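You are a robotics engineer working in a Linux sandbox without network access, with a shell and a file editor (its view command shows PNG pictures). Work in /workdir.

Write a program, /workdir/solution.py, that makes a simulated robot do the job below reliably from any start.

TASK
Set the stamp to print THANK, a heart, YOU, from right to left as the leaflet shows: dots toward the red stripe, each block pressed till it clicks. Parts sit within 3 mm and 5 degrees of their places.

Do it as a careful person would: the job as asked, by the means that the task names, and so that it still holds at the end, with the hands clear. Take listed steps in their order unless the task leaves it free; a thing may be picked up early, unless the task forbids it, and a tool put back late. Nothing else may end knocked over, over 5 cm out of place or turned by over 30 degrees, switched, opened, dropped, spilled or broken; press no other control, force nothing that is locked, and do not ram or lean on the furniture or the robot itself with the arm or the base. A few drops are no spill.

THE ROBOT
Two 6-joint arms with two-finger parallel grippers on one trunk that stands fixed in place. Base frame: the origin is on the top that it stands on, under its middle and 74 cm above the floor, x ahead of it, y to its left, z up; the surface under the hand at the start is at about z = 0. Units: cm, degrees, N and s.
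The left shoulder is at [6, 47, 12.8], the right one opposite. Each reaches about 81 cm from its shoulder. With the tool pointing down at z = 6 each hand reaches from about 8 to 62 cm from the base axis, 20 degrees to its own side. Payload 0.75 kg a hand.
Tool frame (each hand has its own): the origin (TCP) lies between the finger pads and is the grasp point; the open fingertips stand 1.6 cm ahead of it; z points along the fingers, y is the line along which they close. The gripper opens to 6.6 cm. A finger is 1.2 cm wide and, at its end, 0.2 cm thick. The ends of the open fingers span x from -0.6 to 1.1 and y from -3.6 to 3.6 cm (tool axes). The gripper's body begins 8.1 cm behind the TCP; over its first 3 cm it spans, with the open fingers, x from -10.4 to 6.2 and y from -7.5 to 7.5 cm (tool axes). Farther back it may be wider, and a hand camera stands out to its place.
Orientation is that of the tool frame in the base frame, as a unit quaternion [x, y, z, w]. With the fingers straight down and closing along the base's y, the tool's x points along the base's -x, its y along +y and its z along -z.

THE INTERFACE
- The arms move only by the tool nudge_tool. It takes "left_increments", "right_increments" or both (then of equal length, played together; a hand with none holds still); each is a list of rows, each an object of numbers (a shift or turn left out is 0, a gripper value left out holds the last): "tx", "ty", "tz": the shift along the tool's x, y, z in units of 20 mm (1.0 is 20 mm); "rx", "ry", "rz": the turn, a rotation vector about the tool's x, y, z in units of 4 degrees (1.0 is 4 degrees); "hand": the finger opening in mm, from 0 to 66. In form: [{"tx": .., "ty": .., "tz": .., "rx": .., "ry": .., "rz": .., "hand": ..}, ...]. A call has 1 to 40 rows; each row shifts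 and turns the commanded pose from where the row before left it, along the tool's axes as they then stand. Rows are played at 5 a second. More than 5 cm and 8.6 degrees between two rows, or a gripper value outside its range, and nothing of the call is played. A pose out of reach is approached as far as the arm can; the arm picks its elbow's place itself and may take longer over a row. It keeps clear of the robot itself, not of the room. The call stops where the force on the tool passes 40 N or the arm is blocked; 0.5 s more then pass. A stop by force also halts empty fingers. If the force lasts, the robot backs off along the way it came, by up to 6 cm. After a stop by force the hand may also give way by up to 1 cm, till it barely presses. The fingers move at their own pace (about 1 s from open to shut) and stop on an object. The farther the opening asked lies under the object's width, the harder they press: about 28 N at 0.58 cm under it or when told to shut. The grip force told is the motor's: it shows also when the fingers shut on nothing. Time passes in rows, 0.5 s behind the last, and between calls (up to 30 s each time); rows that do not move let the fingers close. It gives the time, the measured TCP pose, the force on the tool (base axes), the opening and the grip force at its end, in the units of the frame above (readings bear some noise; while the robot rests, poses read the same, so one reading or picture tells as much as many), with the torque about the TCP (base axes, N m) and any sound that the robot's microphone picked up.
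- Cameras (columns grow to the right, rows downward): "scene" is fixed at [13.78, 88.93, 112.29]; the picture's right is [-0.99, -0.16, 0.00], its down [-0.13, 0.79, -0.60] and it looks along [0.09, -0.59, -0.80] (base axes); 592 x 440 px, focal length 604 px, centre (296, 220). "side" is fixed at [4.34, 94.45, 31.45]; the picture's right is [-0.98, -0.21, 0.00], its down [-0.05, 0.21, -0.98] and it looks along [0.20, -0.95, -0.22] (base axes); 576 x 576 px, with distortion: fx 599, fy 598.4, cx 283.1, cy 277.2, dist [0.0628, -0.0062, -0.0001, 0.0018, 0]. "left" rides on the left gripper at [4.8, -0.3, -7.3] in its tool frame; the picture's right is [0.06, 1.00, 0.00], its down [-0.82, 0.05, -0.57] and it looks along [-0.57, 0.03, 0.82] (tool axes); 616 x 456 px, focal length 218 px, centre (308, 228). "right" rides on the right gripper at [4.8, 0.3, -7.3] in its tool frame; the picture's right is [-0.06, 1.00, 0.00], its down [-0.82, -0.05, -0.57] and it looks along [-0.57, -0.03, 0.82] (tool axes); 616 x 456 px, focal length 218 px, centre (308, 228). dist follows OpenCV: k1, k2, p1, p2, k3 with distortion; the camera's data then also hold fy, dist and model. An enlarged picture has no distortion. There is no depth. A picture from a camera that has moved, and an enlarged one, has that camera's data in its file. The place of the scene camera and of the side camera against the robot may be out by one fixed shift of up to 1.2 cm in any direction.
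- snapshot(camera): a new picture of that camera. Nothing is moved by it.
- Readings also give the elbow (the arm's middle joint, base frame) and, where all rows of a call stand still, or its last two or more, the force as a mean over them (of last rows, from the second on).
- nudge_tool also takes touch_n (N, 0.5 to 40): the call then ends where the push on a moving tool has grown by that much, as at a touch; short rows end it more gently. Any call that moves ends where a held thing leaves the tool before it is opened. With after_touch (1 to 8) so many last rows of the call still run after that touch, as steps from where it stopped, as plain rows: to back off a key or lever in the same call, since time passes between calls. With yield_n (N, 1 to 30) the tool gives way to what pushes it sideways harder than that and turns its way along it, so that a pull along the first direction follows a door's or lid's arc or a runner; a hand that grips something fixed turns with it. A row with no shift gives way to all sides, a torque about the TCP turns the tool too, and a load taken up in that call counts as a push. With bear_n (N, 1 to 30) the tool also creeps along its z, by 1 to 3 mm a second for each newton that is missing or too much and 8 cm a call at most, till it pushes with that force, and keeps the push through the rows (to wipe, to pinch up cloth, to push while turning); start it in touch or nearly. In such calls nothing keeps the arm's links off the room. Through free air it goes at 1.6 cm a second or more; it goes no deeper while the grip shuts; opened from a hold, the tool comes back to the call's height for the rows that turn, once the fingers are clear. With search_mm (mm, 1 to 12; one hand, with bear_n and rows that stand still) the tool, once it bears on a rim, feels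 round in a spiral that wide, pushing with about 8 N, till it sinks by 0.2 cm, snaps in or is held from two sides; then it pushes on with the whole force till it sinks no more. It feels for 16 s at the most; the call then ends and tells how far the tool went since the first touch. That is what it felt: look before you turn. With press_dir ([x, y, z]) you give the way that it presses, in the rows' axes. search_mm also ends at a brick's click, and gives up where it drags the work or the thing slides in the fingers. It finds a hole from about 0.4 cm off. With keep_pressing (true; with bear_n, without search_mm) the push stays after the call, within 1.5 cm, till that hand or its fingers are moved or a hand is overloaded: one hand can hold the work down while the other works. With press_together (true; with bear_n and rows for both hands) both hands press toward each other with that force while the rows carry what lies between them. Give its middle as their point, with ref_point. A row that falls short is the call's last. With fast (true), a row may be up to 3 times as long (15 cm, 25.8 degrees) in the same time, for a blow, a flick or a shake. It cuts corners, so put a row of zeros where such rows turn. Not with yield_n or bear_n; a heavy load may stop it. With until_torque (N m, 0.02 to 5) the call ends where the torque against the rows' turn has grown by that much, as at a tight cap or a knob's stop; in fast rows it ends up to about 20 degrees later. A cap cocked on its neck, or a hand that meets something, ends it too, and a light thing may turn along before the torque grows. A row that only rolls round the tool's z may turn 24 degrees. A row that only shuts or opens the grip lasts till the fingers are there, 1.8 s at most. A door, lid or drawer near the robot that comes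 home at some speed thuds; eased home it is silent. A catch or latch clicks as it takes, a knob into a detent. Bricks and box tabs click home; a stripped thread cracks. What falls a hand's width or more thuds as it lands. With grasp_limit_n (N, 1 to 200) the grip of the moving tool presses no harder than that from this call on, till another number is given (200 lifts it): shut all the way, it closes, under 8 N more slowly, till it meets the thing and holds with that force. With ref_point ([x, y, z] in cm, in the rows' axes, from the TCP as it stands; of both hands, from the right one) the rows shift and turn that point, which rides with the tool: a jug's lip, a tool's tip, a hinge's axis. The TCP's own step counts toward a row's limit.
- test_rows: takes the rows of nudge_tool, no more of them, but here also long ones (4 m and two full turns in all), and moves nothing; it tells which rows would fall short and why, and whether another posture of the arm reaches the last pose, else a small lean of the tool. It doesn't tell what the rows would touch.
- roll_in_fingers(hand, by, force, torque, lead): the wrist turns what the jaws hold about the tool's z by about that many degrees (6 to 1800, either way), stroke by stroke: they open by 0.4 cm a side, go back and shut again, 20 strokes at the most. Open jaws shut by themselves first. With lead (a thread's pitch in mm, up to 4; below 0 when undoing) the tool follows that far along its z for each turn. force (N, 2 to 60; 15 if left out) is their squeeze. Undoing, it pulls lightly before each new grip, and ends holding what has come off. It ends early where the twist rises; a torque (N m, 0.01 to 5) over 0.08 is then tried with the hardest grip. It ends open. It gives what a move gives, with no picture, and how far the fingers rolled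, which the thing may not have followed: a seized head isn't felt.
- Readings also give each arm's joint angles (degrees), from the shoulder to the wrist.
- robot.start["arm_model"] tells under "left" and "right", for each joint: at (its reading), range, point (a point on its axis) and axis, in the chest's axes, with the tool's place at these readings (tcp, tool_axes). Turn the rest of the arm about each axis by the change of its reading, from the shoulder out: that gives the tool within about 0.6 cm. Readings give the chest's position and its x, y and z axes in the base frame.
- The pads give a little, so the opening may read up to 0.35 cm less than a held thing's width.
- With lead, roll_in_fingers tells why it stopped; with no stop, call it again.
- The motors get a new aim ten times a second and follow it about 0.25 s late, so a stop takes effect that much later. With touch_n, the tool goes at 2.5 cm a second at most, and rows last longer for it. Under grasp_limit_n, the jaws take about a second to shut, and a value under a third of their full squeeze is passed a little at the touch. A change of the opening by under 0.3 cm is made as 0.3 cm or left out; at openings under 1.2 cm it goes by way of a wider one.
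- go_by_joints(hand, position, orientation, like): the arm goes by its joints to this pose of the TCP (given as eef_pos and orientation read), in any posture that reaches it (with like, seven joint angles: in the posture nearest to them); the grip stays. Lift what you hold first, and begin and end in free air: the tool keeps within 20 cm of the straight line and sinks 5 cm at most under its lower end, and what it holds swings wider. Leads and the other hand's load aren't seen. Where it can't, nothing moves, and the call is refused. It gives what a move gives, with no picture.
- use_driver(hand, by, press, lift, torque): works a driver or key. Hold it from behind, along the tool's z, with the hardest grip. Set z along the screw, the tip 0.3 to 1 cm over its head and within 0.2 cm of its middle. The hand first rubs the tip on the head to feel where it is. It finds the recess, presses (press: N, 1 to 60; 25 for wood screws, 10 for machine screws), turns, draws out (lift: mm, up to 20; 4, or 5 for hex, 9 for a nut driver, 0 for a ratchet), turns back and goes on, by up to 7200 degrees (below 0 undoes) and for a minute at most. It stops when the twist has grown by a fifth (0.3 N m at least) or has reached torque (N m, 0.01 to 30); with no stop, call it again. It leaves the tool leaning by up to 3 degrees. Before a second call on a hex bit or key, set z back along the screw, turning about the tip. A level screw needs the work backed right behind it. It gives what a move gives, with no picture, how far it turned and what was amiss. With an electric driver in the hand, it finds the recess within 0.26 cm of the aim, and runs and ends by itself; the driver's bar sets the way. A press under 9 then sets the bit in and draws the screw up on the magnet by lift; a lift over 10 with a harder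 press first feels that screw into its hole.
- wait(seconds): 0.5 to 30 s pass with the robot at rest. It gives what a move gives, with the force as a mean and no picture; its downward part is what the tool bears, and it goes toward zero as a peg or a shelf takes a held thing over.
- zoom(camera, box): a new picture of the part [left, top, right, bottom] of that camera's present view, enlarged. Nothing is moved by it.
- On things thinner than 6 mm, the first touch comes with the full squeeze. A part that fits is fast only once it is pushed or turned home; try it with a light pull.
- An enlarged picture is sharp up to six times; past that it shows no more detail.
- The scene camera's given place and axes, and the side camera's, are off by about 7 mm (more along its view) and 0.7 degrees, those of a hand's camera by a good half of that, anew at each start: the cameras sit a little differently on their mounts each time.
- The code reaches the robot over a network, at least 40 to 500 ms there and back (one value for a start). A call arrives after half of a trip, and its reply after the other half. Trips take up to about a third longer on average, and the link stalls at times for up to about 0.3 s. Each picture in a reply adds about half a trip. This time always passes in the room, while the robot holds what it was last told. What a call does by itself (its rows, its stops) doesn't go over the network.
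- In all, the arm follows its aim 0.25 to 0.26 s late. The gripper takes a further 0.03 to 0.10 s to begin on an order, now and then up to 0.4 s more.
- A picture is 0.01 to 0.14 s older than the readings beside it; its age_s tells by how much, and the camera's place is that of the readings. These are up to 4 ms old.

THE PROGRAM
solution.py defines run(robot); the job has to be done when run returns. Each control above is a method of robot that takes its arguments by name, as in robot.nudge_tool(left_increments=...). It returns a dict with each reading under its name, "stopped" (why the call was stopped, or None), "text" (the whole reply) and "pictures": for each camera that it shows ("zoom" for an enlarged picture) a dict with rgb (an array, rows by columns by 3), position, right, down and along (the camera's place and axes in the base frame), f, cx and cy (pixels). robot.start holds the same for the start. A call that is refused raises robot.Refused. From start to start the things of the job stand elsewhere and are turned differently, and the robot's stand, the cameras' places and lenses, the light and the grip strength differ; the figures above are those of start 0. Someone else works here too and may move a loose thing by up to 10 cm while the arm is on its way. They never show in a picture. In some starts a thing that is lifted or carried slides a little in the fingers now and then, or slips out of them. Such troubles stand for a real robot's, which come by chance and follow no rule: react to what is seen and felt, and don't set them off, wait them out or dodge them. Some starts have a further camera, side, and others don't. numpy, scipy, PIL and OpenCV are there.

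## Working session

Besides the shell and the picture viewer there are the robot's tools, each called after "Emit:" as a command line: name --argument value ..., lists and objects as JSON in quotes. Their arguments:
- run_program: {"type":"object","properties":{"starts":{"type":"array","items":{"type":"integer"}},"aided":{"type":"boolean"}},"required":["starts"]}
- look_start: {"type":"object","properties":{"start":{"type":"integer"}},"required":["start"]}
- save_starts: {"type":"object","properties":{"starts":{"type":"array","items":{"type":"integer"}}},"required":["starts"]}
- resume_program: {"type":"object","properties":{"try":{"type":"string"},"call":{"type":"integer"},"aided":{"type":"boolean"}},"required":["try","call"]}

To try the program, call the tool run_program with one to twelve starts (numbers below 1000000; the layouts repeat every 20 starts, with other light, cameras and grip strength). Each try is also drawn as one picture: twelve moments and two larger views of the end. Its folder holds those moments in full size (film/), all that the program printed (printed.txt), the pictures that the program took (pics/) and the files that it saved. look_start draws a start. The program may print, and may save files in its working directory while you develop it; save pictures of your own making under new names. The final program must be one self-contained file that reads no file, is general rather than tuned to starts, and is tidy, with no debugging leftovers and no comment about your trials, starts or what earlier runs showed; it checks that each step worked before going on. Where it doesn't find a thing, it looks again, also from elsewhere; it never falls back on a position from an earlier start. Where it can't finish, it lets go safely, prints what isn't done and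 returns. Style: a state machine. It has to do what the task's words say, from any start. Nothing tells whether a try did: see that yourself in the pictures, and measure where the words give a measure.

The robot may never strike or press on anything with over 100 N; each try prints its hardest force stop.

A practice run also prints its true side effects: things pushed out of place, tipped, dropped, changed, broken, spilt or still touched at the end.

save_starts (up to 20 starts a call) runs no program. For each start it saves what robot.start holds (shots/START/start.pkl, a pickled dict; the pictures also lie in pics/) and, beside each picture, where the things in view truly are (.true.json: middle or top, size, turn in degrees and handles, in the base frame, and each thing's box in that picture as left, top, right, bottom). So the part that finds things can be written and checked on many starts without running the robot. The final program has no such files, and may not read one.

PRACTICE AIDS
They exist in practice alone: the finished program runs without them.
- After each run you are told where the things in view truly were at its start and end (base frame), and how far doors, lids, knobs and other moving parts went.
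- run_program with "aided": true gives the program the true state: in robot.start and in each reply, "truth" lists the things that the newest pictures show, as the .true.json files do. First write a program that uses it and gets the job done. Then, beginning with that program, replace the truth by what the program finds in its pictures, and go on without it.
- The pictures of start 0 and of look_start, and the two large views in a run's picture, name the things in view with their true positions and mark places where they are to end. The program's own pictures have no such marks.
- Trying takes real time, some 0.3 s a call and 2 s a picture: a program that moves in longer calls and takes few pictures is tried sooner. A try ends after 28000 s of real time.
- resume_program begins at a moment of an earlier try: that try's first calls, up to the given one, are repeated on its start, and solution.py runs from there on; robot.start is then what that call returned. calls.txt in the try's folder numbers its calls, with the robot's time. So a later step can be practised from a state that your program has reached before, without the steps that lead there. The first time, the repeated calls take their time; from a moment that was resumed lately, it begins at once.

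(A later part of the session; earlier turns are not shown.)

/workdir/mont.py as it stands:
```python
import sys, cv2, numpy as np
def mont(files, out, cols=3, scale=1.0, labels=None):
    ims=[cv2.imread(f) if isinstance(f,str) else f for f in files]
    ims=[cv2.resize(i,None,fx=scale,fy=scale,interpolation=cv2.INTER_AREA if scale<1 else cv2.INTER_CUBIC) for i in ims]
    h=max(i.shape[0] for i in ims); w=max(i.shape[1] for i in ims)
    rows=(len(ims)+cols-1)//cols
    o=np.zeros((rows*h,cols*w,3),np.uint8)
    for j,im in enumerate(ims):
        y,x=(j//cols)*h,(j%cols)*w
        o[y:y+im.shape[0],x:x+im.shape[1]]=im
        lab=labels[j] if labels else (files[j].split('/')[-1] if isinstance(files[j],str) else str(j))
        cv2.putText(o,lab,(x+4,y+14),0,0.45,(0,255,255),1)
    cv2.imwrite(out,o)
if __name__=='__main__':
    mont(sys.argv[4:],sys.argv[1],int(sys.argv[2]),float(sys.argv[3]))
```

```bash
cd /workdir && cat src/40_plan.py && sed -n 1,330p src/50_job.py
```

```text
# ---------------------------------------------------------------- planning how to move a block

GRIP_X = 0.2  # where a block's middle is held, across the fingers
APPROACH, LIFT = 4.0, 3.5
UPRIGHT, LYING = (np.eye(3),), (turn(np.pi / 2 * Y), turn(-np.pi / 2 * Y))
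OTHER_WAYS = (turn(np.pi / 2 * X), turn(-np.pi / 2 * X), turn(np.pi * Y))

# held is the block's pose in the tool's axes, span its size between the fingers.
Grasp = namedtuple("Grasp", "arm held span opening cost")


def block_box(frame):
    return frame, BLOCK + RELIEF * Z


def stands(frame):
    return frame[2, 2] > 0.85


def ease(arm, tool):
    """A cost that grows where the arm is stretched, folded or near a joint's end; infinite beyond."""
    joints = joints_for(arm.side, tool) - arm.offsets
    room = joint_room(joints) / DEG
    return np.inf if room < 1 else 2 * np.exp(-room / 12) + 0.3 * abs(joints[3])


def clearance_cost(arm, tools, balls, obstacles):
    """A cost for having the hand at all these poses; infinite where it can't be."""
    cost = max(ease(arm, tool) for tool in tools)
    if cost == np.inf or any(distance < 2 and angle < 10 * DEG for distance, angle in (gap(tools[0], bar) for bar in arm.barred)):
        return np.inf
    floor, things = np.min([obstacles.room(arm.side, tool, balls) for tool in tools], axis=0)
    return np.inf if floor < -0.1 or things < 0.3 else cost + 2 * np.exp(-things / 0.7) + np.exp(-(floor + 0.1) / 0.3)


def grasps(arm, frame, obstacles, leans, closings=(1, 0, 2), depth=1.4):
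    """The ways to take a block: closing along one of its axes, with the tool leaned about that."""
    found = []
    for closing, side, lean in product(closings, (1, -1), leans):
        axis = side * frame[:3, closing]
        if abs(axis[2]) > 0.45:
            continue
        ahead = turn(lean * DEG * axis) @ unit(axis * axis[2] - Z)
        middle, span = frame[:3, 3] + (closing == 2) * RELIEF / 2 * frame[:3, 2], 2 * BLOCK[closing] + (closing == 2) * RELIEF
        tool = pose(np.column_stack([np.cross(axis, ahead), axis, ahead]), middle) @ shift(-GRIP_X, 0, -depth)
        tools = (tool, tool @ shift(z=-APPROACH), shift(z=LIFT) @ tool)
        cost, opening = min((clearance_cost(arm, tools, hand_balls(span + spare), obstacles) + 1 / spare, span + spare)
                            for spare in (2.0, 1.2, 0.7) if spare > 1 or abs(lean) <= 30)
        if cost < np.inf:
            found.append(Grasp(arm, inverse(tool) @ frame, span, opening, cost + (closing == 2)))
    return found


def free_spots(board, obstacles):
    """Points on the board with room round them, and how much."""
    frame, half = board
    spots = carry(frame, [(x, y, half[2]) for x, y in product(np.arange(2.5 - half[0], half[0] - 2.4, 2.0),
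                                                              np.arange(2.5 - half[1], half[1] - 2.4, 2.0))])
    room = obstacles.things(spots + 1.5 * Z)
    return spots[room > 2.6], room[room > 2.6]


def resting_places(grasp, stances, spots, obstacles):
    """Poses in which the hand can put the block down, spot by spot, as (cost, pose)."""
    balls, to_tool = hand_balls(grasp.span + 1.4), inverse(grasp.held)
    turned = [pose(turn(yaw * Z) @ stance, half_height(stance) * Z) for stance in stances
              for yaw in np.arange(0, 360, 15) * DEG if (stance @ to_tool[:3, 2])[2] < -np.cos(56 * DEG)]
    for spot in spots if turned else ():
        options = []
        for frame in sorted((shift(*spot) @ frame for frame in turned), key=lambda frame: ease(grasp.arm, frame @ to_tool))[:8]:
            tool = frame @ to_tool
            options.append((clearance_cost(grasp.arm, (tool, tool @ shift(z=-APPROACH), shift(z=LIFT) @ tool), balls, obstacles), frame))
        yield from sorted((option for option in options if option[0] < np.inf), key=lambda option: option[0])[:4]


def viewpoints(arm, target, directions, obstacles):
    """Tool poses from which the camera sees a point clearly, each from one of the given directions."""
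    balls = hand_balls(WIDE_OPEN)
    for direction in directions:
        azimuth, slope = np.arctan2(direction[1], direction[0]), np.arccos(direction[2])
        ray = target + np.linspace(0.5, 14, 16)[:, None] * direction
        if obstacles.things(ray).min() < 0.3 or obstacles.floor(ray).min() < 0.3:
            continue
        for distance, lean in product((19, 25, 32, 40), (0, 15 * DEG, -15 * DEG)):
            tool = pointing_down(0, azimuth) @ pose(turn(-lean * Y))
            tool[:3, 3] = target + distance * direction - tool[:3, :3] @ arm.mount[:3, 3]
            if 5 * DEG < slope - lean < 60 * DEG and arm.reaches(tool, 3 * DEG) and min(obstacles.room(arm.side, tool, balls)) > 3:
                yield direction, tool
                break


def looking_from(azimuth, elevation):
    return np.cos(elevation * DEG) * heading(azimuth) + np.sin(elevation * DEG) * Z


# ---------------------------------------------------------------- the job

class Block:
    """What is known of a loose block."""

    def __init__(self, frame):
        self.pose = frame
        self.letter = None
        self.end_known = False  # whether the pose's z is known to point out of the letter
        self.examined = False
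        self.handled = 0  # how often it was reached for while unread

    @property
    def at(self):
        return self.pose[:3, 3]


class Job:
    """The state machine: each state is a method that does one step and returns the next state."""

    def __init__(self, robot):
        self.robot = robot
        self.arms = [Arm(robot, side) for side in SHOULDERS]
        self.arm = None  # the arm at work; the other is parked
        self.holder = self.board = None
        self.blocks = []
        self.home = 0  # how many blocks are in their pockets
        self.block = self.grasp = self.goal = None
        self.last_seen = None  # where the block that is due went missing
        self.used_places = []  # where it has been put down so far
        self.empty_spots = []  # where a wide picture seemed to show a block and a close one showed none
        self.aside = np.zeros(3)  # how far beside its pocket's middle the block is aimed, after a miss
        self.surveys = 0
        self.steps = self.setbacks = self.searches = self.misses = 0  # counted for the block that is due
        self.trouble, self.faults = "", []
        self.chance = np.random.default_rng(0)

    # ------------------------------------------------------------ what is where

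    def seat(self, index):
        """The pose of a block that is home in this pocket."""
        return pocket_pose(self.holder, index) @ shift(z=BLOCK[2] - POCKET_DEPTH)

    def set_boxes(self):
        return [block_box(self.seat(index)) for index in range(self.home)]

    def obstacles(self, without=None):
        if self.board is None:
            return Obstacles([(shift(30, 0, 2), np.array([40, 60, 2.0]))])
        loose = [block_box(block.pose) for block in self.blocks if block is not without]
        return Obstacles([holder_box(self.holder)] + self.set_boxes() + loose, self.board)

    def floor(self, points):
        """The height of what a block at these points would rest on."""
        def over(frame, half):
            return (np.abs(carry(inverse(frame), points)[..., :2]) < half[:2]).all(-1)
        return np.where(over(self.holder, HOLDER), HOLDER_TOP, BOARD_TOP * over(*self.board))

    def screens(self, without=None):
        """The boxes that may hide a block's edges."""
        return self.obstacles(without).boxes + [(shift(z=-0.3) @ self.board[0], self.board[1])]

    def nearest_arm(self, point):
        return min(self.arms, key=lambda arm: norm(SHOULDERS[arm.side] - point))

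    def note_blocks(self, view, near=None, radius=9, least=0.0):
        """Adds the blocks that a wide picture shows and that weren't known. Tells whether there were any."""
        fixed, count = Obstacles(self.set_boxes(), self.board), len(self.blocks)
        frame, half = self.board

        def region(points):
            wanted = box_distance(points, frame, half) < 22 if near is None else norm(points - near) < radius
            return wanted & (fixed.things(points + Z) > 0.3) & (points[:, 0] > -8)

        for score, found in spot_blocks(view, region, self.floor):
            at = found[:3, 3]
            known = any(norm(at - block.at) < 1.8 for block in self.blocks) or any(norm(at - spot) < 2.5 for spot in self.empty_spots)
            if score > least and not known and fixed.things(at[None])[0] > 0.6:
                self.blocks.append(Block(found))
                dbg('new block', score, found[:3, 3])
        return len(self.blocks) > count

    def note_holder(self, view):
        """Fits the holder where it was, or a pocket along from there, or else anywhere in the picture."""
        boxes = self.set_boxes()
        fits = [fit_holder(view, self.holder @ shift(x=slide), boxes) for slide in (0, -PITCH, PITCH)]
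        return best_holder(fits, boxes) or find_holder(view, boxes)

    # ------------------------------------------------------------ moving about

    def park(self, arm):
        resting = pointing_down(SHOULDERS[arm.side] * (1, 0.9, 0) + (26, 0, 24), np.pi)
        if not arm.travel(resting, self.obstacles(), WIDE_OPEN):
            raise Setback(f"the {arm.side} arm has no way back to its rest")

    def use(self, arm):
        if self.arm not in (None, arm):
            self.park(self.arm)
        self.arm = arm

    def go(self, tool, *onward):
        """Takes the working hand to a pose, wide open unless it holds the block. Tells whether it could."""
        if self.arm.held is None:
            return self.arm.travel(tool, self.obstacles(), WIDE_OPEN, onward)
        return self.arm.travel(tool, self.obstacles(self.block), None, onward)

    def overlook(self, x, y, yaw, stray):
        """A wide picture from above, from about this place, or None."""
        arm = self.arm
        for stray in (stray, 4, 6, 9):
            offset = self.chance.uniform(-stray, stray, 3)
            tool = pointing_down((x + offset[0], y + offset[1], 23), yaw + 8 * offset[2] * DEG) @ pose(turn(12 * DEG * Y))
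            if arm.reaches(tool) and min(self.obstacles().room(arm.side, tool, arm.balls())) > 2 and self.go(tool):
                return arm.look()
        return None

    # ------------------------------------------------------------ states: getting to know the scene

    def prepare(self):
        """Parks the arms and finds how each camera sits on its hand."""
        for arm in self.arms:
            self.park(arm)
            for yaw in (0, 40, -40):
                if arm.travel(arm.tool @ pose(turn(yaw * DEG * Z)), self.obstacles()) and arm.calibrate_mount():
                    break
        return self.seek_holder

    def seek_holder(self):
        picture = self.robot.snapshot(camera="scene")["pictures"]["scene"]
        fit = find_holder(View(picture, camera_pose(picture)), self.set_boxes() if self.home else ())
        for arm, (x, y), yaw in product(self.arms, ((20, 0.3), (32, 0.4)), (np.pi, 0.5, -0.5)):
            if fit is None:
                self.use(arm)
                if self.go(pointing_down((x, y * SHOULDERS[arm.side][1], 24), yaw)):
                    fit = find_holder(arm.look())
        if fit is None:
            raise Setback("the holder isn't in sight")
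        self.holder = level(fit.pose)
        return self.survey if self.board else self.calibrate

    def calibrate(self):
        """Looks at the holder from many sides, and finds from that how far the joints' readings are out."""
        sightings = []
        for arm in self.arms:
            self.use(arm)
            browns = []
            for tool in calibration_poses(arm, self.holder, self.obstacles()):
                if not self.go(tool):
                    continue
                view, own = arm.look(), len(browns)
                fit = (find_holder(view) if own < 2 else None) or self.note_holder(view)
                if fit is None:
                    continue
                if own >= 3 and (gap(fit.pose, self.holder)[0] > 2 or gap(fit.pose, self.holder)[1] > 6 * DEG):
                    self.holder = level(fit.pose)
                    return self.calibrate
                sightings.append(sighting(arm, view, fit))
                browns.append(brownness(view, fit.pose))
                self.holder = calibrate_joints(self.arms, sightings, self.holder)
            if len(browns) < 4:
                raise Setback(f"the {arm.side} camera saw the holder too seldom")
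            arm.brown = np.median(browns)
        dbg('calibrated', [arm.offsets / DEG for arm in self.arms], self.holder[:3, 3], turn_of(self.holder) / DEG, [round(arm.brown, 2) for arm in self.arms])
        return self.survey

    def survey(self):
        """Looks over the whole table from above, from new places each time."""
        views = []
        for arm in sorted(self.arms, key=lambda arm: arm is not self.arm):
            self.use(arm)
            outward = np.sign(SHOULDERS[arm.side][1])
            for x, y, yaw in ((22, 14, 180), (36, 18, 180), (36, 38, 180), (27, 27, 110), (14, 18, 180), (20, 20, 20)):
                views.append(self.overlook(x, outward * y, outward * yaw * DEG, 2 * min(self.surveys, 2)))
        views = [view for view in views if view is not None]
        self.surveys += 1
        self.board = self.board or find_board(views, self.holder)
        if self.board is None:
            raise Setback("the board isn't in sight")
        for least, view in product((0.7, 0.55, 0.42 if self.searches < 3 else 0.0), views):
            self.note_blocks(view, least=least)
        return self.choose

    def search(self):
        """Looks for the block that is due: round the place where it was last, and then everywhere."""
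        self.searches += 1
        self.empty_spots = []
        if self.searches > 8:
            return self.give_up
        for block in self.blocks:
            block.examined &= block.letter is not None and self.searches % 4 != 0
        if self.last_seen is None or self.searches % 2 == 0:
            return self.survey
        self.use(self.nearest_arm(self.last_seen))
        toward = self.last_seen - SHOULDERS[self.arm.side]
        views = []
        for yaw in np.arctan2(toward[1], toward[0]) + np.array([90, 180, 270]) * DEG:
            short = np.clip(norm(toward[:2]) - 44, 0, 20) * unit(toward[:2])
            views.append(self.overlook(*self.last_seen[:2] - short, yaw, min(self.searches - 1, 4)))
        for least, view in product((0.7, 0.55, 0.42), filter(None, views)):
            self.note_blocks(view, self.last_seen, 16, least)
        return self.choose

    def choose(self):
        """Picks what to do next: read a block, move the one that is due, turn an unread one, or search."""
        if self.home == len(MESSAGE):
            return self.finish
        new = [block for block in self.blocks if not block.examined]
        due = [block for block in self.blocks if block.letter == MESSAGE[self.home]]
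        unread = [block for block in self.blocks if not (block.letter or stands(block.pose) and block.end_known)
                  and block.handled < 2 + self.searches]
        if new:
            self.block = min(new, key=lambda block: norm(block.at - self.arm.tool[:3, 3])
                             + 100 * (self.nearest_arm(block.at) is not self.arm))
            return self.examine
        missing = set(MESSAGE[self.home:]) - {block.letter for block in self.blocks}
        if (due or unread) and (len(missing) <= len(unread) or self.searches >= 2):
            self.block = (due or sorted(unread, key=lambda block: block.handled))[0]
            self.block.handled += not due
            self.last_seen = self.block.at if due else self.last_seen
            return self.plan
        return self.search

    def sides_to_see(self, block, tried):
        """Directions from which the letter may show, the likeliest first, without those tried."""
        end = block.pose[:3, 2]
        if abs(end[2]) > 0.7:
            toward = SHOULDERS[self.nearest_arm(block.at).side] - block.at
            sides = [looking_from(np.arctan2(toward[1], toward[0]) + azimuth * DEG, 62) for azimuth in (0, 60, -60, 120, -120, 180)]
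        else:
            ends = np.arctan2(end[1], end[0]) + np.pi * np.arange(1 if block.end_known else 2)
            sides = [looking_from(way + azimuth * DEG, elevation)
                     for elevation, azimuth, way in product((42, 52, 32, 62), (18, -18, 0, 38, -38), ends)]
        return [side for side in sides if all(side @ other < np.cos(15 * DEG) for other in tried)]

    def look_closely(self, block, tried):
        """An enlarged picture of the block from a side not tried yet, or None."""
        for arm in sorted(self.arms, key=lambda arm: arm is not self.nearest_arm(block.at)):
            for side, tool in viewpoints(arm, block.at + 0.3 * Z, self.sides_to_see(block, tried), self.obstacles(block)):
                self.use(arm)
                if self.go(tool):
                    tried.append(side)
                    return arm.look(block.at, 9)
        return None

    def update(self, block, view):
        """Takes the block's pose, and its letter if that shows, from a close picture. Tells whether it is there."""
        seats = [self.seat(index) for index in range(self.home, len(MESSAGE))]
        expected = [block.pose] + [shift(z=0.1) @ seat for seat in seats if gap(seat, block.pose)[0] < 2.5]
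        frame = locate_block(view, block.at, self.floor, self.screens(block), expected)
        if frame is None or any(norm(frame[:3, 3] - other.at) < 1.2 for other in self.blocks if other is not block and other.examined):
            dbg('   view', view.n, 'nothing at', block.at)
            return False
        frame, reading = like(frame, block.pose), read_block(view, frame)
        if gap(frame, block.pose)[1] > 35 * DEG:
            block.letter, block.end_known = None, False
        block.pose = frame
        if reading is not None and (reading.letter or reading.pose[:3, 2] @ frame[:3, 2] < 0):
            block.pose, block.letter = reading.pose, reading.letter
        block.end_known |= reading is not None
        for other in self.blocks:
            if other is not block and other.letter and other.letter == block.letter:
                other.letter, other.examined = None, False
        dbg('   view', view.n, block.letter, block.at, block.pose[:3, 2], 'tilt %.0f' % (tilt_of(block.pose) / DEG), reading and reading.letter)
        return True

    def examine(self):
        """Looks at a block from several sides till its letter is read; forgets it if it isn't there."""
        block, tried, hits, misses = self.block, [], 0, 0
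        while len(tried) < 6 and misses < 2 + hits:
            view = self.look_closely(block, tried)
            if view is None:
                break
            if not self.update(block, view):
                misses += 1
            elif block.letter:
                misses = 0
                break
            else:
                hits += 1
        block.examined = True
        if misses > hits:
            self.blocks.remove(block)
            self.empty_spots.append(block.at)
            self.last_seen = block.at if block.letter else self.last_seen
        return self.choose

    # ------------------------------------------------------------ states: moving a block

    def pocket_cost(self, arm, held):
        """A cost for putting a block that is held so into the pocket that is due; infinite if it can't be done."""
        seat = self.seat(self.home)
        tool = seat @ inverse(held)
        upright = -held[2, 2] > np.cos(13 * DEG) and abs(held[1, 1]) > 0.98
        if not (upright and 1.4 < held[2, 3] < 2.45 and abs(held[0, 3] - GRIP_X) < 0.4) \
                or norm((tool[:3, 3] - SHOULDERS[arm.side])[:2]) > 54:
            return np.inf
        hidden = tool[:3, 0] @ seat[:3, 0] > 0  # the blocks that are set would hide the pocket
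        return hidden + 2 * max(ease(arm, tool), ease(arm, shift(z=4) @ tool))

    def pocket_grasps(self, frame):
        """The ways to take a standing block with which it can go straight into its pocket."""
        found = [grasp._replace(cost=grasp.cost + self.pocket_cost(arm, grasp.held)) for arm in self.arms
                 for grasp in grasps(arm, frame, self.obstacles(self.block), (0,), closings=(1,), depth=FINGERTIP + 0.3)]
        return [grasp for grasp in found if grasp.cost < np.inf]

    def leads_on(self, frame):
        """Whether a block put down in this pose could be taken a step further."""
        if stands(frame):
            return min((grasp.cost for grasp in self.pocket_grasps(frame)), default=np.inf) < 4
        return any(grasp.cost < 2.5 and grasp.held[2, 2] < 0 for arm in self.arms
                   for grasp in grasps(arm, frame, self.obstacles(self.block), (45, -45), closings=(1,)))

    def place_for(self, grasp, stances, onward=True):
        """The best (cost, pose) in which to put the block down, or None."""
        obstacles, pocket = self.obstacles(self.block), self.seat(self.home)[:3, 3]
        spots, room = free_spots(self.board, obstacles)
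        reaches = [norm((spots - SHOULDERS[arm.side])[:, :2]) for arm in (grasp.arm, self.nearest_arm(pocket))]
        costs = 3 * np.exp(-room / 2.5) + 0.01 * norm(spots - self.block.at) + self.chance.uniform(0, 0.2, len(spots))
        costs += sum(norm(spots - used[:3, 3]) < 4 for used in self.used_places)
        costs += sum(0.15 * np.maximum(np.abs(reach - 39) - 10, 0) for reach in reaches)
        places = resting_places(grasp, stances, spots[np.argsort(costs)[:25]], obstacles)
        return min(islice((place for place in places if not onward or self.leads_on(place[1])), 6),
                   key=lambda place: place[0], default=None)

    def plan(self):
        """Finds the next move of the block: into its pocket, else upright, else lying in a better place."""
        frame, obstacles = self.block.pose, self.obstacles(self.block)
        if self.block.letter and self.in_pocket(frame):
```

```bash
cd /workdir && sed -n 331,700p src/50_job.py; cat src/dev.py inject.py
```

```text
            return self.tamp

        def ranked(options):
            return sorted(options, key=lambda grasp: grasp.cost + self.chance.uniform(0, 0.1 + min(0.3 * self.setbacks + 0.02 * max(self.steps - 40, 0), 1.5)))

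        if stands(frame) and tilt_of(frame) < 8 * DEG and self.block.letter:
            for self.grasp in ranked(self.pocket_grasps(frame)):
                self.goal = None
                return self.pick
        level_leans, turning_leans = (0, 15, -15, 30, -30), (45, -45, 38, -38, 52, -52)
        options = [(UPRIGHT, level_leans)] if stands(frame) else [(UPRIGHT, turning_leans)] * self.block.end_known
        for stances, leans in options + [(LYING, level_leans), (LYING, turning_leans)]:
            ways = ranked([grasp for arm in self.arms for grasp in grasps(arm, frame, obstacles, leans)])
            places = ((grasp, self.place_for(grasp, stances)) for grasp in ways)
            moves = list(islice(((grasp, place) for grasp, place in places if place), 3))
            if moves:
                self.grasp, (_, self.goal) = min(moves, key=lambda move: move[0].cost + move[1][0])
                return self.pick
        for arm in self.arms:
            arm.barred = []
        raise Setback(f"no way to take the {MESSAGE[self.home]} block was found")

    def pick(self):
        """Closes in on the block by sight, takes it and lifts it."""
        def clear():
            floor, things = self.obstacles(block).room(arm.side, block.pose @ inverse(held), hand_balls(opening))
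            return floor > -0.45 and things > 0.1

        block, (arm, held, span, opening, _) = self.block, self.grasp
        planned, letter = block.pose, block.letter
        dbg('pick', letter, arm.side, 'lean %.0f' % (np.arccos(-(planned @ inverse(held))[2, 2]) / DEG), span, opening, self.grasp.cost, 'goal', None if self.goal is None else self.goal[:3, 3])
        self.use(arm)
        if not self.go(planned @ inverse(held) @ shift(z=-APPROACH), planned @ inverse(held)):
            dbg('   no way')
            return self.plan
        if not self.update(block, arm.look(block.at, 9)):
            block.examined = False
            return self.choose
        crowded = self.note_blocks(arm.look(), block.at, least=0.55)
        moved, turned = gap(block.pose, planned)
        if crowded or block.letter != letter or moved > 1 or turned > 10 * DEG or not clear():
            dbg('   replan', crowded, moved, turned / DEG, clear())
            return self.choose
        tool = block.pose @ inverse(held)
        arm.follow(straight(arm.tool, tool @ shift(z=-2.4), 1.0), opening)
        frame = track_block(arm.look(block.at, 7), block.pose, self.screens(block))
        block.examined = frame is not None and gap(frame, block.pose)[0] < 0.8
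        dbg('   near', None if frame is None else ((frame - block.pose)[:3, 3], round(gap(frame, block.pose)[1] / DEG)))
        block.pose = frame if block.examined else block.pose
        if not block.examined or not clear():
            arm.follow([tool @ shift(z=-APPROACH)])
            return self.choose
        tool = block.pose @ inverse(held)
        if arm.creep(tool, 0.5) < 0.5:
            arm.grip(0)
        dbg('   at', (inverse(tool) @ arm.tool)[:3, 3], 'gripped', arm.width)
        if not span - 0.5 < arm.width < span + 0.25:
            arm.barred.append(tool)
            arm.grip(opening)
            arm.follow(straight(arm.tool, tool @ shift(z=-APPROACH), 1.0))
            raise Setback("the fingers didn't close on the block")
        arm.held = inverse(arm.tool) @ block.pose
        arm.follow(straight(arm.tool, shift(z=LIFT) @ tool, 0.8))
        return self.carry_on

    def check_hold(self):
        """Looks how the block sits in the fingers."""
        arm = self.arm
        view = arm.look(carry(arm.tool, arm.held[:3, 3]), 6)
        held = find_held(view, arm.tool, arm.held, self.set_boxes()) if arm.width > 1.4 else None
        if held is None:
            raise Setback("the block isn't in the fingers as it should be")
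        dbg('   held', view.n, held[:3, 3], 'moved', (held - arm.held)[:3, 3], turn_of(held @ inverse(arm.held)) / DEG)
        arm.held = held

    def fits_pocket(self):
        return self.block.letter == MESSAGE[self.home] and self.pocket_cost(self.arm, self.arm.held) < np.inf

    def fits_goal(self):
        arm, tool, obstacles = self.arm, self.goal @ inverse(self.arm.held), self.obstacles(self.block)
        floor, things = obstacles.room(arm.side, tool, hand_balls(self.grasp.span + 1.4))
        return floor > -0.15 and things > 0.2 and obstacles.things(self.goal[None, :3, 3])[0] > 2 and arm.reaches(tool)

    def carry_on(self):
        """Decides from how the block sits in the fingers where it goes."""
        self.check_hold()
        if self.goal is None and self.fits_pocket() and self.misses < 4:
            return self.line_up if self.misses == 1 else self.check_holder
        self.misses = 0
        if self.goal is None or not self.fits_goal():
            grasp = self.grasp._replace(held=self.arm.held)
            ways = product((True, False), [UPRIGHT] * self.block.end_known + [LYING, OTHER_WAYS])
            place = next(filter(None, (self.place_for(grasp, stances, onward) for onward, stances in ways)), None)
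            if place is None:
                return self.let_go
            self.goal = place[1]
        return self.put_down

    def put_down(self):
        """Carries the block to its goal on the board and lets go of it."""
        arm, block = self.arm, self.block
        if not self.go(shift(z=LIFT) @ self.goal @ inverse(arm.held), self.goal @ inverse(arm.held)):
            self.goal = None
            return self.carry_on
        self.note_blocks(arm.look(), self.goal[:3, 3], 6, least=0.45)
        before = arm.held
        self.check_hold()
        if not self.fits_goal() or gap(arm.held, before)[0] > 0.8:
            return self.carry_on
        tool = self.goal @ inverse(arm.held)
        self.used_places.append(self.goal)
        arm.follow(straight(arm.tool, shift(z=1.0) @ tool, 0.8))
        if arm.creep(tool, 0.3) > 0.7:
            self.goal = None
            raise Setback("the block met something on its way down")
        dbg('   down', (arm.tool - tool)[:3, 3], arm.force)
        block.pose, arm.held = self.goal, None
        arm.grip(self.grasp.span + 1.4)
        arm.follow(straight(arm.tool, arm.tool @ shift(z=-APPROACH), 0.7))
        arm.grip(WIDE_OPEN)
        block.examined = self.update(block, arm.look(block.at, 9))
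        return self.choose

    # ------------------------------------------------------------ states: setting a block

    def over_pocket(self, height):
        """The tool pose that holds the block's foot so high over the rim of its pocket."""
        return pocket_pose(self.holder, self.home) @ shift(*self.aside + (height + BLOCK[2]) * Z) @ inverse(self.arm.held)

    def foot(self):
        """Where the held block's foot is, from the middle of its pocket's mouth."""
        return carry(inverse(pocket_pose(self.holder, self.home)) @ self.arm.tool @ self.arm.held, -BLOCK[2] * Z)

    def in_pocket(self, frame):
        distance, angle = gap(frame, shift(z=0.2) @ self.seat(self.home))
        return distance < 0.6 and angle < 10 * DEG

    def sight_holder(self):
        """Takes the holder's exact pose from close by; tells how far the pocket that is due has moved."""
        view = self.arm.look()
        fit = fit_holder(view, level(self.holder), self.set_boxes(), (12, 8, 5, 3, 2), trust=(0.5 * DEG, 1.5 * DEG, 0.5))
        dbg('   holder', view.n, fit.pose[:3, 3], turn_of(fit.pose) / DEG, fit.share, fit.count)
        if fit.share < 0.7 or fit.count < 60:
            raise Setback("the holder isn't where it was")
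        moved = gap(pocket_pose(fit.pose, self.home), pocket_pose(self.holder, self.home))[0]
        self.holder = fit.pose
        return moved

    def check_holder(self):
        """Looks at the whole holder, ends and all, so that no pocket is taken for its neighbour."""
        arm, pocket = self.arm, self.seat(self.home)
        toward = unit(self.holder[:3, 3] - pocket[:3, 3]) * min(gap(self.holder, pocket)[0], 4)
        tools = [shift(*toward) @ self.over_pocket(height) @ pose(turn(yaw * DEG * Z))
                 for height, yaw in product((6.5, 9), (75, -75, 110, -110))]
        for tool in sorted(tools, key=lambda tool: ease(arm, tool) + 0.2 * tool[2, 3])[:5]:
            fit = self.note_holder(arm.look()) if self.go(tool) else None
            if fit is not None:
                dbg('   overview', fit.pose[:3, 3], turn_of(fit.pose) / DEG, fit.share, fit.count)
                if gap(level(fit.pose), self.holder)[0] > 0.6 or gap(level(fit.pose), level(self.holder))[1] > 2 * DEG:
                    self.holder = level(fit.pose)
                return self.line_up if self.fits_pocket() else self.carry_on
        raise Setback("the holder isn't where it was")

    def line_up(self):
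        """Brings the block over its pocket, clear of its neighbour's top."""
        if not self.go(self.over_pocket(3.6), self.over_pocket(-POCKET_DEPTH)):
            self.misses += 2
            raise Setback("there is no clear way to the pocket")
        moved, before = self.sight_holder(), self.arm.held
        self.check_hold()
        if not self.fits_pocket():
            return self.carry_on
        return self.line_up if moved + gap(self.arm.held, before)[0] > 1 else self.enter

    def enter(self):
        """Lowers the block into its pocket in short steps, each corrected by the one before."""
        arm = self.arm
        arm.follow([self.over_pocket(3.2)])
        arm.follow([self.over_pocket(2.8)])
        free = arm.force[2]
        for height in np.arange(2.45, -0.4, -0.35):
            arm.follow([self.over_pocket(height)], learn=0.45 * (height > 0.1))
            dbg('      step', height, 10 * self.foot(), arm.force)
            if height > 0.1 and arm.force[2] > free + 6:
                break
            if abs(height - 1.05) < 0.01:
                moved, before = self.sight_holder(), arm.held
                self.check_hold()
                if moved > 0.3 or gap(arm.held, before)[0] > 0.25:
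                    break
        else:
            for depth in (0.55, 0.65):
                if self.foot()[2] > -0.25:
                    arm.follow([self.over_pocket(-depth)], learn=0)
                    dbg('      step', -depth, 10 * self.foot(), arm.force)
            if self.foot()[2] <= -0.25:
                return self.press
        dbg('   MISS', 10 * self.foot())
        self.misses += 1
        if self.foot()[2] < 0.4:
            self.aside = (self.chance.normal(0, 0.02, 3) - 0.05 * unit(self.foot() * (X + Y))) * (X + Y)
        arm.relax()
        arm.rise(3.6 - self.foot()[2])
        return self.carry_on

    def push(self, touching, depths, hardest):
        """Pushes straight down from this tool pose, step by step, till a click or too much force."""
        arm, aside = self.arm, np.zeros(3)
        arm.clicked = False
        for depth in depths:
            arm.follow([shift(*aside - depth * Z) @ touching], learn=0)
            aside -= 0.5 * (arm.tool - touching)[:3, 3] * (X + Y)
            dbg('      press', depth, 10 * (arm.tool - touching)[:3, 3], arm.force, arm.clicked)
            if arm.clicked or norm(arm.force) > hardest or carry(inverse(self.holder) @ arm.tool, FINGERTIP * Z)[2] < 0.2:
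                break
        arm.relax()

    def press(self):
        """Pushes the block home till it clicks, and lets go of it."""
        arm = self.arm
        self.push(self.over_pocket(0), np.arange(0.85, 4, 0.25), 29)
        self.block.pose, arm.held = self.seat(self.home), None
        arm.grip(self.grasp.span + 1.4)
        arm.rise(APPROACH + 0.5)
        arm.grip(WIDE_OPEN)
        self.misses = 0
        return self.inspect

    def inspect(self):
        """Looks whether the block is home; one that stands in its pocket but hasn't clicked is pressed again."""
        arm, block = self.arm, self.block
        if not arm.clicked:
            self.sight_holder()
            if not self.shows_letter(arm.look(block.at + Z, 7), self.home):
                raise Setback("the block isn't in its pocket")
            if self.misses < 3:
                return self.tamp
            self.faults.append(f"no click was heard from the {block.letter} block")
        dbg('SET', block.letter)
        self.blocks.remove(block)
        self.home += 1
        self.block, self.last_seen, self.used_places, self.aside = None, None, [], np.zeros(3)
        self.steps = self.setbacks = self.searches = self.misses = 0
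        for arm in self.arms:
            arm.barred = []
        return self.choose

    def tamp(self):
        """Presses on the block in its pocket with the shut fingertips."""
        def tips_at(height):
            return self.seat(self.home) @ shift(z=BLOCK[2] + RELIEF + height) @ hand

        self.misses += 1
        hands = [pose(turn(np.pi * axis)) @ shift(-0.35, 0, -FINGERTIP) for axis in (X, Y)]
        arm, hand = min(product(self.arms, hands), key=lambda way: ease(way[0], self.seat(self.home) @ shift(z=3) @ way[1]))
        self.use(arm)
        if not self.go(tips_at(4)):
            raise Setback("there is no clear way to the pocket")
        if self.sight_holder() > 1:
            return self.tamp
        arm.grip(0)
        for height in np.arange(3.4, 0.5, -0.4):
            arm.follow([tips_at(height)], learn=0.5)
        self.push(tips_at(0), np.arange(-0.2, 3.5, 0.25), 33)
        arm.rise(3)
        arm.grip(WIDE_OPEN)
        return self.inspect

    # ------------------------------------------------------------ states: setbacks and the end

    def recover(self):
        """Frees the hand after a setback, and goes on from what it holds."""
        arm, block = self.arm, self.block
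        if arm is None or self.board is None:
            return self.prepare
        arm.relax()
        if arm.held is not None and arm.width < 1.4:
            self.lose_block()
        if min(self.obstacles(block if arm.held is not None else None).room(arm.side, arm.tool, arm.balls())) < 2.5:
            arm.rise(3.5)
        if arm.held is None:
            if block is not None:
                block.examined = False
            return self.seek_holder if "holder" in self.trouble else self.choose
        if "holder" in self.trouble:
            return self.let_go
        return self.let_go if "in the fingers" in self.trouble and self.setbacks % 2 == 0 else self.carry_on

    def lose_block(self):
        """Notes that the block has left the fingers, and is somewhere under them."""
        at = carry(self.arm.tool, self.arm.held[:3, 3])
        at[2] = self.floor(at[None])[0] + BLOCK[1]
        self.blocks.remove(self.block)
        self.block, self.last_seen, self.arm.held, self.searches = Block(shift(*at)), at, None, 0
        self.blocks.append(self.block)

    def let_go(self):
        """Lowers a block that can't be placed exactly over a free spot, and opens the fingers."""
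        arm, obstacles = self.arm, self.obstacles(self.block)
        spots, room = free_spots(self.board, obstacles)
        reach = norm((spots - SHOULDERS[arm.side])[:, :2])
        for spot in spots[np.argsort(6 * np.exp(-room / 4) + 0.1 * np.abs(reach - 38))[:10]]:
            toward = spot - SHOULDERS[arm.side]
            tool = pointing_down(spot + (FINGERTIP + 2.3) * Z, np.arctan2(toward[1], toward[0]) + np.pi)
            if self.go(shift(z=LIFT) @ tool):
                arm.follow(straight(arm.tool, tool, 0.5))
                self.lose_block()
                arm.grip(WIDE_OPEN)
                arm.rise(APPROACH)
                return self.seek_holder if "holder" in self.trouble else self.choose
        raise Setback("there is no free spot for the block")

    def finish(self):
        """Reads the finished line from above, parks the arms, and tells what is amiss."""
        unseen = set(range(self.home))
        for yaw, middle in product((0, 180, 90, -90), (7, 4, 1)):
            group, seat = unseen & {middle - 1, middle, middle + 1}, self.seat(middle)
            tool = seat @ pointing_down(8 * Z, yaw * DEG) @ shift(x=-2.5)
            arm = min(self.arms, key=lambda arm: ease(arm, tool) - 0.5 * (arm is self.arm))
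            if group and arm.reaches(tool):
                self.use(arm)
                fit = self.note_holder(arm.look()) if self.go(tool) else None
                if fit is not None:
                    self.holder, view = fit.pose, arm.look(seat[:3, 3] + Z, 9)
                    unseen -= {index for index in group if self.shows_letter(view, index)}
        self.faults += [f"the {MESSAGE[index]} block couldn't be made out in its pocket" for index in sorted(unseen)]
        self.park(self.arm)
        return None

    def shows_letter(self, view, index):
        """Whether the right letter stands in this pocket, the right way round."""
        seat = self.seat(index)
        others = [box for other, box in enumerate(self.set_boxes()) if other != index]
        frame = fit_block(view, seat, others + [holder_box(self.holder)], trust=(1 * DEG, 1 * DEG, 0.15)).pose
        reading = read_block(view, frame)
        dbg('   final', view.n, index, reading and reading.letter, 10 * (inverse(seat) @ frame)[:3, 3])
        distance, angle = gap(frame if reading is None else reading.pose, seat)
        return reading is not None and reading.letter == MESSAGE[index] and distance < 0.3 and angle < 5 * DEG

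    def give_up(self):
        """Puts down what is held and takes the hand clear."""
        try:
            if self.arm is not None and self.arm.held is not None:
                self.let_go()
            if self.arm is not None:
                self.park(self.arm)
        except (Setback, self.robot.Refused) as setback:
            self.faults.append(str(setback))
        return None

    def work(self, state):
        while state is not None:
            self.steps += 1
            try:
                state = state() if self.steps < 150 and self.setbacks < 16 else self.give_up()
            except (Setback, self.robot.Refused) as setback:
                self.trouble, state = str(setback), self.recover
                self.setbacks += 1
        if self.home < len(MESSAGE):
            self.faults.append(f"not set: {', '.join(MESSAGE[self.home:])} ({self.trouble or 'the block was not found'})")
        print("Not done: " + "; ".join(self.faults) if self.faults else "All nine blocks are set, and each has clicked.")


def run(robot):
    job = Job(robot)
    job.work(job.prepare)


# ================================================================ DEV ONLY
import pickle as _pickle, time as _time, traceback as _tb, builtins as _bi, inspect as _inspect, base64 as _b64
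np.set_printoptions(precision=2, suppress=True, linewidth=200)
_LOG = dict(calls=[], views=[], states=[])
_txt = open('dev.txt', 'w', buffering=1)
def dbg(*a):
    _bi.print(f"[{len(_LOG['calls'])} {_LOG.get('clock', 0):.0f}s]", *[round(float(x), 2) if isinstance(x, (float, np.floating)) else x for x in a], file=_txt)
def print(*a):
    dbg('PRINT', *a); _LOG.setdefault('printed', []).append(' '.join(map(str, a)))
class _Rec:
    def __init__(s, r): s._r = r; s.start = r.start; s.Refused = r.Refused; _LOG['truth'] = {}; s._truth(r.start)
    def _truth(s, r):
        for t in r.get('truth') or []: _LOG['truth'][t['name']] = t
    def __getattr__(s, n):
        def f(**k):
            try: r = getattr(s._r, n)(**k)
            except s.Refused as e:
                dbg('REFUSED', n, e); raise
            s._truth(r); _LOG['clock'] = r.get('clock', _LOG.get('clock', 0))
            _LOG['calls'].append((n, k, {a: b for a, b in r.items() if a not in ('pictures', 'truth')}))
            if n not in ('snapshot', 'zoom'):
                extra = [l for l in r['text'].split('\n') if not l.startswith(('left_', 'right_', 'chest', 'clock', 'right joints', 'left joints', 'truth'))]
                if (r['stopped'] or extra) and not (n == 'test_rows' and 'short' not in r['text']): dbg('  <', n, r['stopped'], str(extra)[:400])
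            return r
        return f
def truth(name):
    for k, t in _LOG['truth'].items():
        if k.startswith(name) or k.startswith('letter ' + name.lower() + ' '): return t
_look = Arm.look
def _look2(self, *a, **k):
    v = _look(self, *a, **k); v.n = len(_LOG['views'])
    _LOG['views'].append(dict(n=v.n, call=len(_LOG['calls']), side=self.side, png=cv2.imencode('.jpg', v.rgb.astype(np.uint8), [1, 98, cv2.IMWRITE_JPEG_SAMPLING_FACTOR, cv2.IMWRITE_JPEG_SAMPLING_FACTOR_444])[1], pose=v.pose.copy(), f=v.f, centre=v.centre, tool=self.tool, width=self.width,
        doubt=self.mount_doubt, brown=self.brown, held=self.held, motors=self.motors, mount=self.mount, by=_inspect.stack()[1].function, truth=dict(_LOG['truth']), tag=_LOG.get('tag'), state=len(_LOG['states']) - 1))
    return v
Arm.look = _look2
def _freeze(job):
    ix = lambda x, L: next((i for i, y in enumerate(L) if y is x), None)
    d = {k: v for k, v in job.__dict__.items() if k not in ('robot', 'arms', 'arm', 'blocks', 'block', 'grasp')}
    return _pickle.dumps(dict(d=d, arms=[{k: v for k, v in a.__dict__.items() if k not in ('robot', 'lens')} for a in job.arms], lens=[(a.lens.f, a.lens.centre, a.lens.size) for a in job.arms], arm=ix(job.arm, job.arms),
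        blocks=[b.__dict__ for b in job.blocks], block=ix(job.block, job.blocks), grasp=job.grasp and (ix(job.grasp.arm, job.arms),) + tuple(job.grasp[1:])))
def _thaw(blob, robot):
    s = _pickle.loads(blob); job = Job.__new__(Job); job.__dict__.update(s['d']); job.robot = robot; job.arms = []; job.blocks = []
    for d, (f, c, size) in zip(s['arms'], s['lens']):
        a = Arm.__new__(Arm); a.__dict__.update(d); a.robot = robot; job.arms.append(a)
        a.lens = View(dict(rgb=np.zeros((size[1], size[0], 3)), f=f, cx=c[0] + .5, cy=c[1] + .5), a.mount)
    for d in s['blocks']:
        b = Block(None); b.__dict__.update(d); job.blocks.append(b)
    job.arm = None if s['arm'] is None else job.arms[s['arm']]; job.block = None if s['block'] is None else job.blocks[s['block']]
    job.grasp = s['grasp'] and Grasp(job.arms[s['grasp'][0]], *s['grasp'][1:])
    return job
def _wrap_state(name):
    f = getattr(Job, name)
    def g(self, *a, **k):
        if _inspect.stack()[1].function in ('run', 'work'):
            _LOG['states'].append((len(_LOG['calls']), name, _freeze(self)))
            if name not in ('choose', 'plan'): dbg('==', len(_LOG['states']) - 1, name)
        try: return f(self, *a, **k)
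        except Setback as e:
            dbg('SETBACK', name, e); raise
    g.__name__ = name; setattr(Job, name, g)
for _n in ('prepare seek_holder calibrate survey choose examine plan pick put_down search check_holder carry_on press inspect tamp recover let_go finish give_up line_up enter').split():
    if hasattr(Job, _n): _wrap_state(_n)
_run = run
def run(robot):
    t = _time.time(); c = _time.process_time()
    try:
        if 'RESUME' in globals():
            def work():
                job = _thaw(_b64.b64decode(RESUME[1]), _Rec(robot)); state = getattr(job, RESUME[0])
                if hasattr(job, 'work'): return job.work(state)
                while state is not None: state = state()
            work()
        else: _run(_Rec(robot))
    except Exception:
        dbg(_tb.format_exc()); _bi.print('CRASH', _tb.format_exc()[-300:])
    _pickle.dump(_LOG, open('log.pkl', 'wb'))
    _bi.print(f"real {_time.time() - t:.0f} cpu {_time.process_time() - c:.0f} views {len(_LOG['views'])}", ' | '.join(_LOG.get('printed', []))[-500:])

# ---- dev only: faults put in on purpose, to test the recovery
_F = dict(done=set())
def _once(key):
    if key in _F['done']: return False
    _F['done'].add(key); dbg('INJECT', key); return True
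def _drop(arm):
    w = arm.width
    arm.grip(w + 1.0); arm.grip(0)
_put, _line, _push, _chk, _enter = Job.put_down, Job.line_up, Job.push, Job.check_holder, Job.enter
def _put2(self):
    if self.home in (0, 4) and _once(('drop after lift', self.home)): _drop(self.arm)
    return _put(self)
def _chk2(self):
    if self.home == 2 and _once('holder belief off'):
        self.holder = shift(2.5, 4.4) @ self.holder @ pose(turn(12 * DEG * Z))
    if self.home == 7 and _once('holder belief one pocket off'):
        self.holder = self.holder @ shift(x=PITCH)
    return _chk(self)
def _line2(self):
    if self.home == 3 and _once('drop beside the holder'): _drop(self.arm)
    return _line(self)
def _enter2(self):
    if self.home in (1, 6) and _once(('drop over the pocket', self.home)): _drop(self.arm)
    return _enter(self)
def _push2(self, touching, depths, hardest):
    if self.home == 5 and _once('weak press'): depths = depths[:1]
    return _push(self, touching, depths, hardest)
for _n, _f in dict(put_down=_put2, line_up=_line2, push=_push2, check_holder=_chk2, enter=_enter2).items():
    _f.__name__ = _n; setattr(Job, _n, _f)
```

```bash
cd /workdir && cat mkset.py devlib.py t12.py summ.sh lg.sh; ls runs | tr '\n' ' '; du -sh runs; df -h . | tail -1
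```

```text
"""collect close views of blocks -> /tmp/set.pkl"""
from devlib import *
import os,re
S=[]
for d in sorted(glob.glob('runs/01[2-9]_start*')):
    run=os.path.basename(d); L=load(run); txt=open(d+'/dev.txt').read()
    for m in re.finditer(r'   view (\d+) (nothing at|\S+) \[([^\]]*)\]',txt):
        e=L['views'][int(m[1])]; job=thaw(L,e['state']); at=np.array([float(x) for x in m[3].split()])
        # the aimed point: middle of the zoom on the plane of the block
        v=mkview(e); near=job.goal[:3,3] if e['by']=='put_down' else job.block.at
        if e['by']=='look_closely' and norm(near-at)>2.5: continue
        T=[np.array(t['middle_cm'] if 'middle_cm' in t else t['center_cm'] if 'center_cm' in t else t.get('middle',[99,99,99]),float) for k,t in e['truth'].items() if 'block' in k]
        S.append(dict(run=run,e={k:x for k,x in e.items() if k!='truth'},near=near,got=None if m[2]=='nothing at' else at,letter=m[2],T=np.array(T),
           floor=(job.holder,job.board),boxes=job.screens(job.block),expected=job.goal if e['by']=='put_down' else job.block.pose,home=job.home))
pickle.dump(S,open('/tmp/set.pkl','wb')); print(len(S), sum(s['got'] is None for s in S))
import pickle, glob, numpy as np, cv2, sys
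sys.path.insert(0,'/workdir')
from mont import mont
for _f in sorted(glob.glob('/workdir/src/[0-9]*.py')): exec(compile(open(_f).read(),_f,'exec'))
np.set_printoptions(precision=2,suppress=True,linewidth=200)
def dbg(*a): pass
def load(run): return pickle.load(open(f'/workdir/runs/{run}/log.pkl','rb'))
def mkview(e,cover=True):
    v=View(dict(rgb=cv2.imdecode(e['png'],1),f=e['f'],cx=e['centre'][0]+.5,cy=e['centre'][1]+.5),e['pose'],e.get('brown',1.7))
    if cover and e['doubt']: cover_fingers(v,e['tool'],e['width'],e['doubt'])
    return v
def img(v,gamma=1.0,mask=False):
    im=(255*(v.rgb[:,:,::-1]/255)**gamma).astype(np.uint8).copy()
    if mask: cv2.drawContours(im,cv2.findContours(v.free,cv2.RETR_LIST,cv2.CHAIN_APPROX_SIMPLE)[0],-1,(255,0,255),1)
    return im
def draw(im,v,T,edges,col=(0,255,0)):
    for e in edges:
        p=np.clip(v.project(carry(T,[e.a,e.b])),-3e3,3e3)*16
        cv2.line(im,tuple(p[0].astype(int).tolist()),tuple(p[1].astype(int).tolist()),col,1,cv2.LINE_AA,4)
    return im
def load005(s):
    """run 005 with the poses put right"""
    L=load(f'005_start{s}'); H,S=pickle.load(open('/workdir/cal005.pkl','rb'))[s]; M=shift(.35,0,.1)
    off={}
    for side in SHOULDERS:
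        def err(p):
            rows=[p/(5*DEG)]
            for sd,m,seen,cov,mount,n in S:
                if sd!=side: continue
                pr=inverse(tool_pose(side,m+p)@M@mount)@H
                rows.append(np.linalg.cholesky(np.linalg.inv(cov+np.diag(np.repeat([.15*DEG,.05],3)**2))).T@np.r_[turn_of(pr@inverse(seen)),pr[:3,3]-seen[:3,3]])
            return np.concatenate(rows)
        off[side]=least_squares(err,np.zeros(6),loss='soft_l1').x
    for e in L['views']:
        e['tool']=tool_pose(e['side'],e['motors']+off[e['side']]); e['pose']=e['tool']@M@e['mount']
    L['holder']=H; L['board']=(H@shift(0,8.5,-2.6),np.array([36,16.5,.4]))
    return L
def drawblock(im,v,T,col=(0,255,0)): return draw(im,v,T,block_outline(carry(inverse(T),v.eye),2),col)
def floor_of(board): return lambda p: BOARD_TOP*(np.abs(carry(inverse(board[0]),p)[...,:2])<board[1][:2]).all(-1)
def crop(im,v,c,h=140):
    p=np.clip(v.project(c).astype(int),h,v.size-h); return im[p[1]-h:p[1]+h,p[0]-h:p[0]+h]
def thaw(L,k):
    """the job as it was at state k"""
    s=pickle.loads(L['states'][k][2]); job=Job.__new__(Job); job.__dict__.update(s['d']); job.arms=[]; job.blocks=[]
    for d in s['arms']: a=Arm.__new__(Arm); a.__dict__.update(d); job.arms.append(a)
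    for d in s['blocks']: b=Block(None); b.__dict__.update(d); job.blocks.append(b)
    job.arm=None if s['arm'] is None else job.arms[s['arm']]; job.block=None if s['block'] is None else job.blocks[s['block']]
    job.grasp=s['grasp'] and Grasp(job.arms[s['grasp'][0]],*s['grasp'][1:])
    return job
from devlib import *
ims=[];lab=[]
for a in sys.argv[1:]:
    run,c0,c1=a.split(':'); L=load(run)
    for e in L['views']:
        if int(c0)<=e['call']<=int(c1):
            v=mkview(e); job=thaw(L,e['state']); im=img(v,.8,False)
            if job.block is not None: drawblock(im,v,job.block.pose)
            ims.append(im); lab.append(f"{run} {e['n']} c{e['call']} {e['by']}")
mont(ims,'v/a.jpg',3,.9,lab)
#!/bin/bash
for d in runs/$1_start*; do echo "--- $d $(grep -c '\] pick ' $d/dev.txt) picks $(tail -1 $d/dev.txt | cut -c1-100)"; grep -E 'SETBACK|MISS|<|REFUSED|Trace|no way|tamp|let_go|== [0-9]+ search' $d/dev.txt | grep -v -E "heard: snap|None \['stops so far[^']*'\]$|< test_rows" | sed -E 's/^\[[^]]*\] *//; s/MISS.*/MISS/; s/== [0-9]+/==/' | cut -c1-${W:-150} | sort | uniq -c; done
#!/bin/bash
# lg.sh run from to
grep -v -E '^\[[0-9]+ [0-9]+s\]        ?(step|press|tamp|held fit|creep)' runs/$1/dev.txt | sed -n "${2:-1},${3:-\$}p" | sed -E 's/ +/ /g' | cut -c1-${W:-170}
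002_start9 003_start9 004_start13 004_start3 004_start9 005_start1 005_start18 005_start3 005_start9 006_start0 006_start1 006_start3 006_start9 007_start3 008_start3 009_start3 010_start3 011_start0 011_start1 011_start3 011_start9 012_start0 012_start1 012_start10 012_start11 012_start12 012_start2 012_start4 012_start5 012_start6 012_start7 012_start8 012_start9 013_start13 013_start14 013_start15 013_start16 013_start17 013_start18 013_start19 013_start21 013_start23 013_start24 013_start29 013_start32 014_start22 014_start26 014_start27 014_start30 014_start33 014_start34 5.9G	runs
/dev/vda        252G  7.7G   74G  10% /
```

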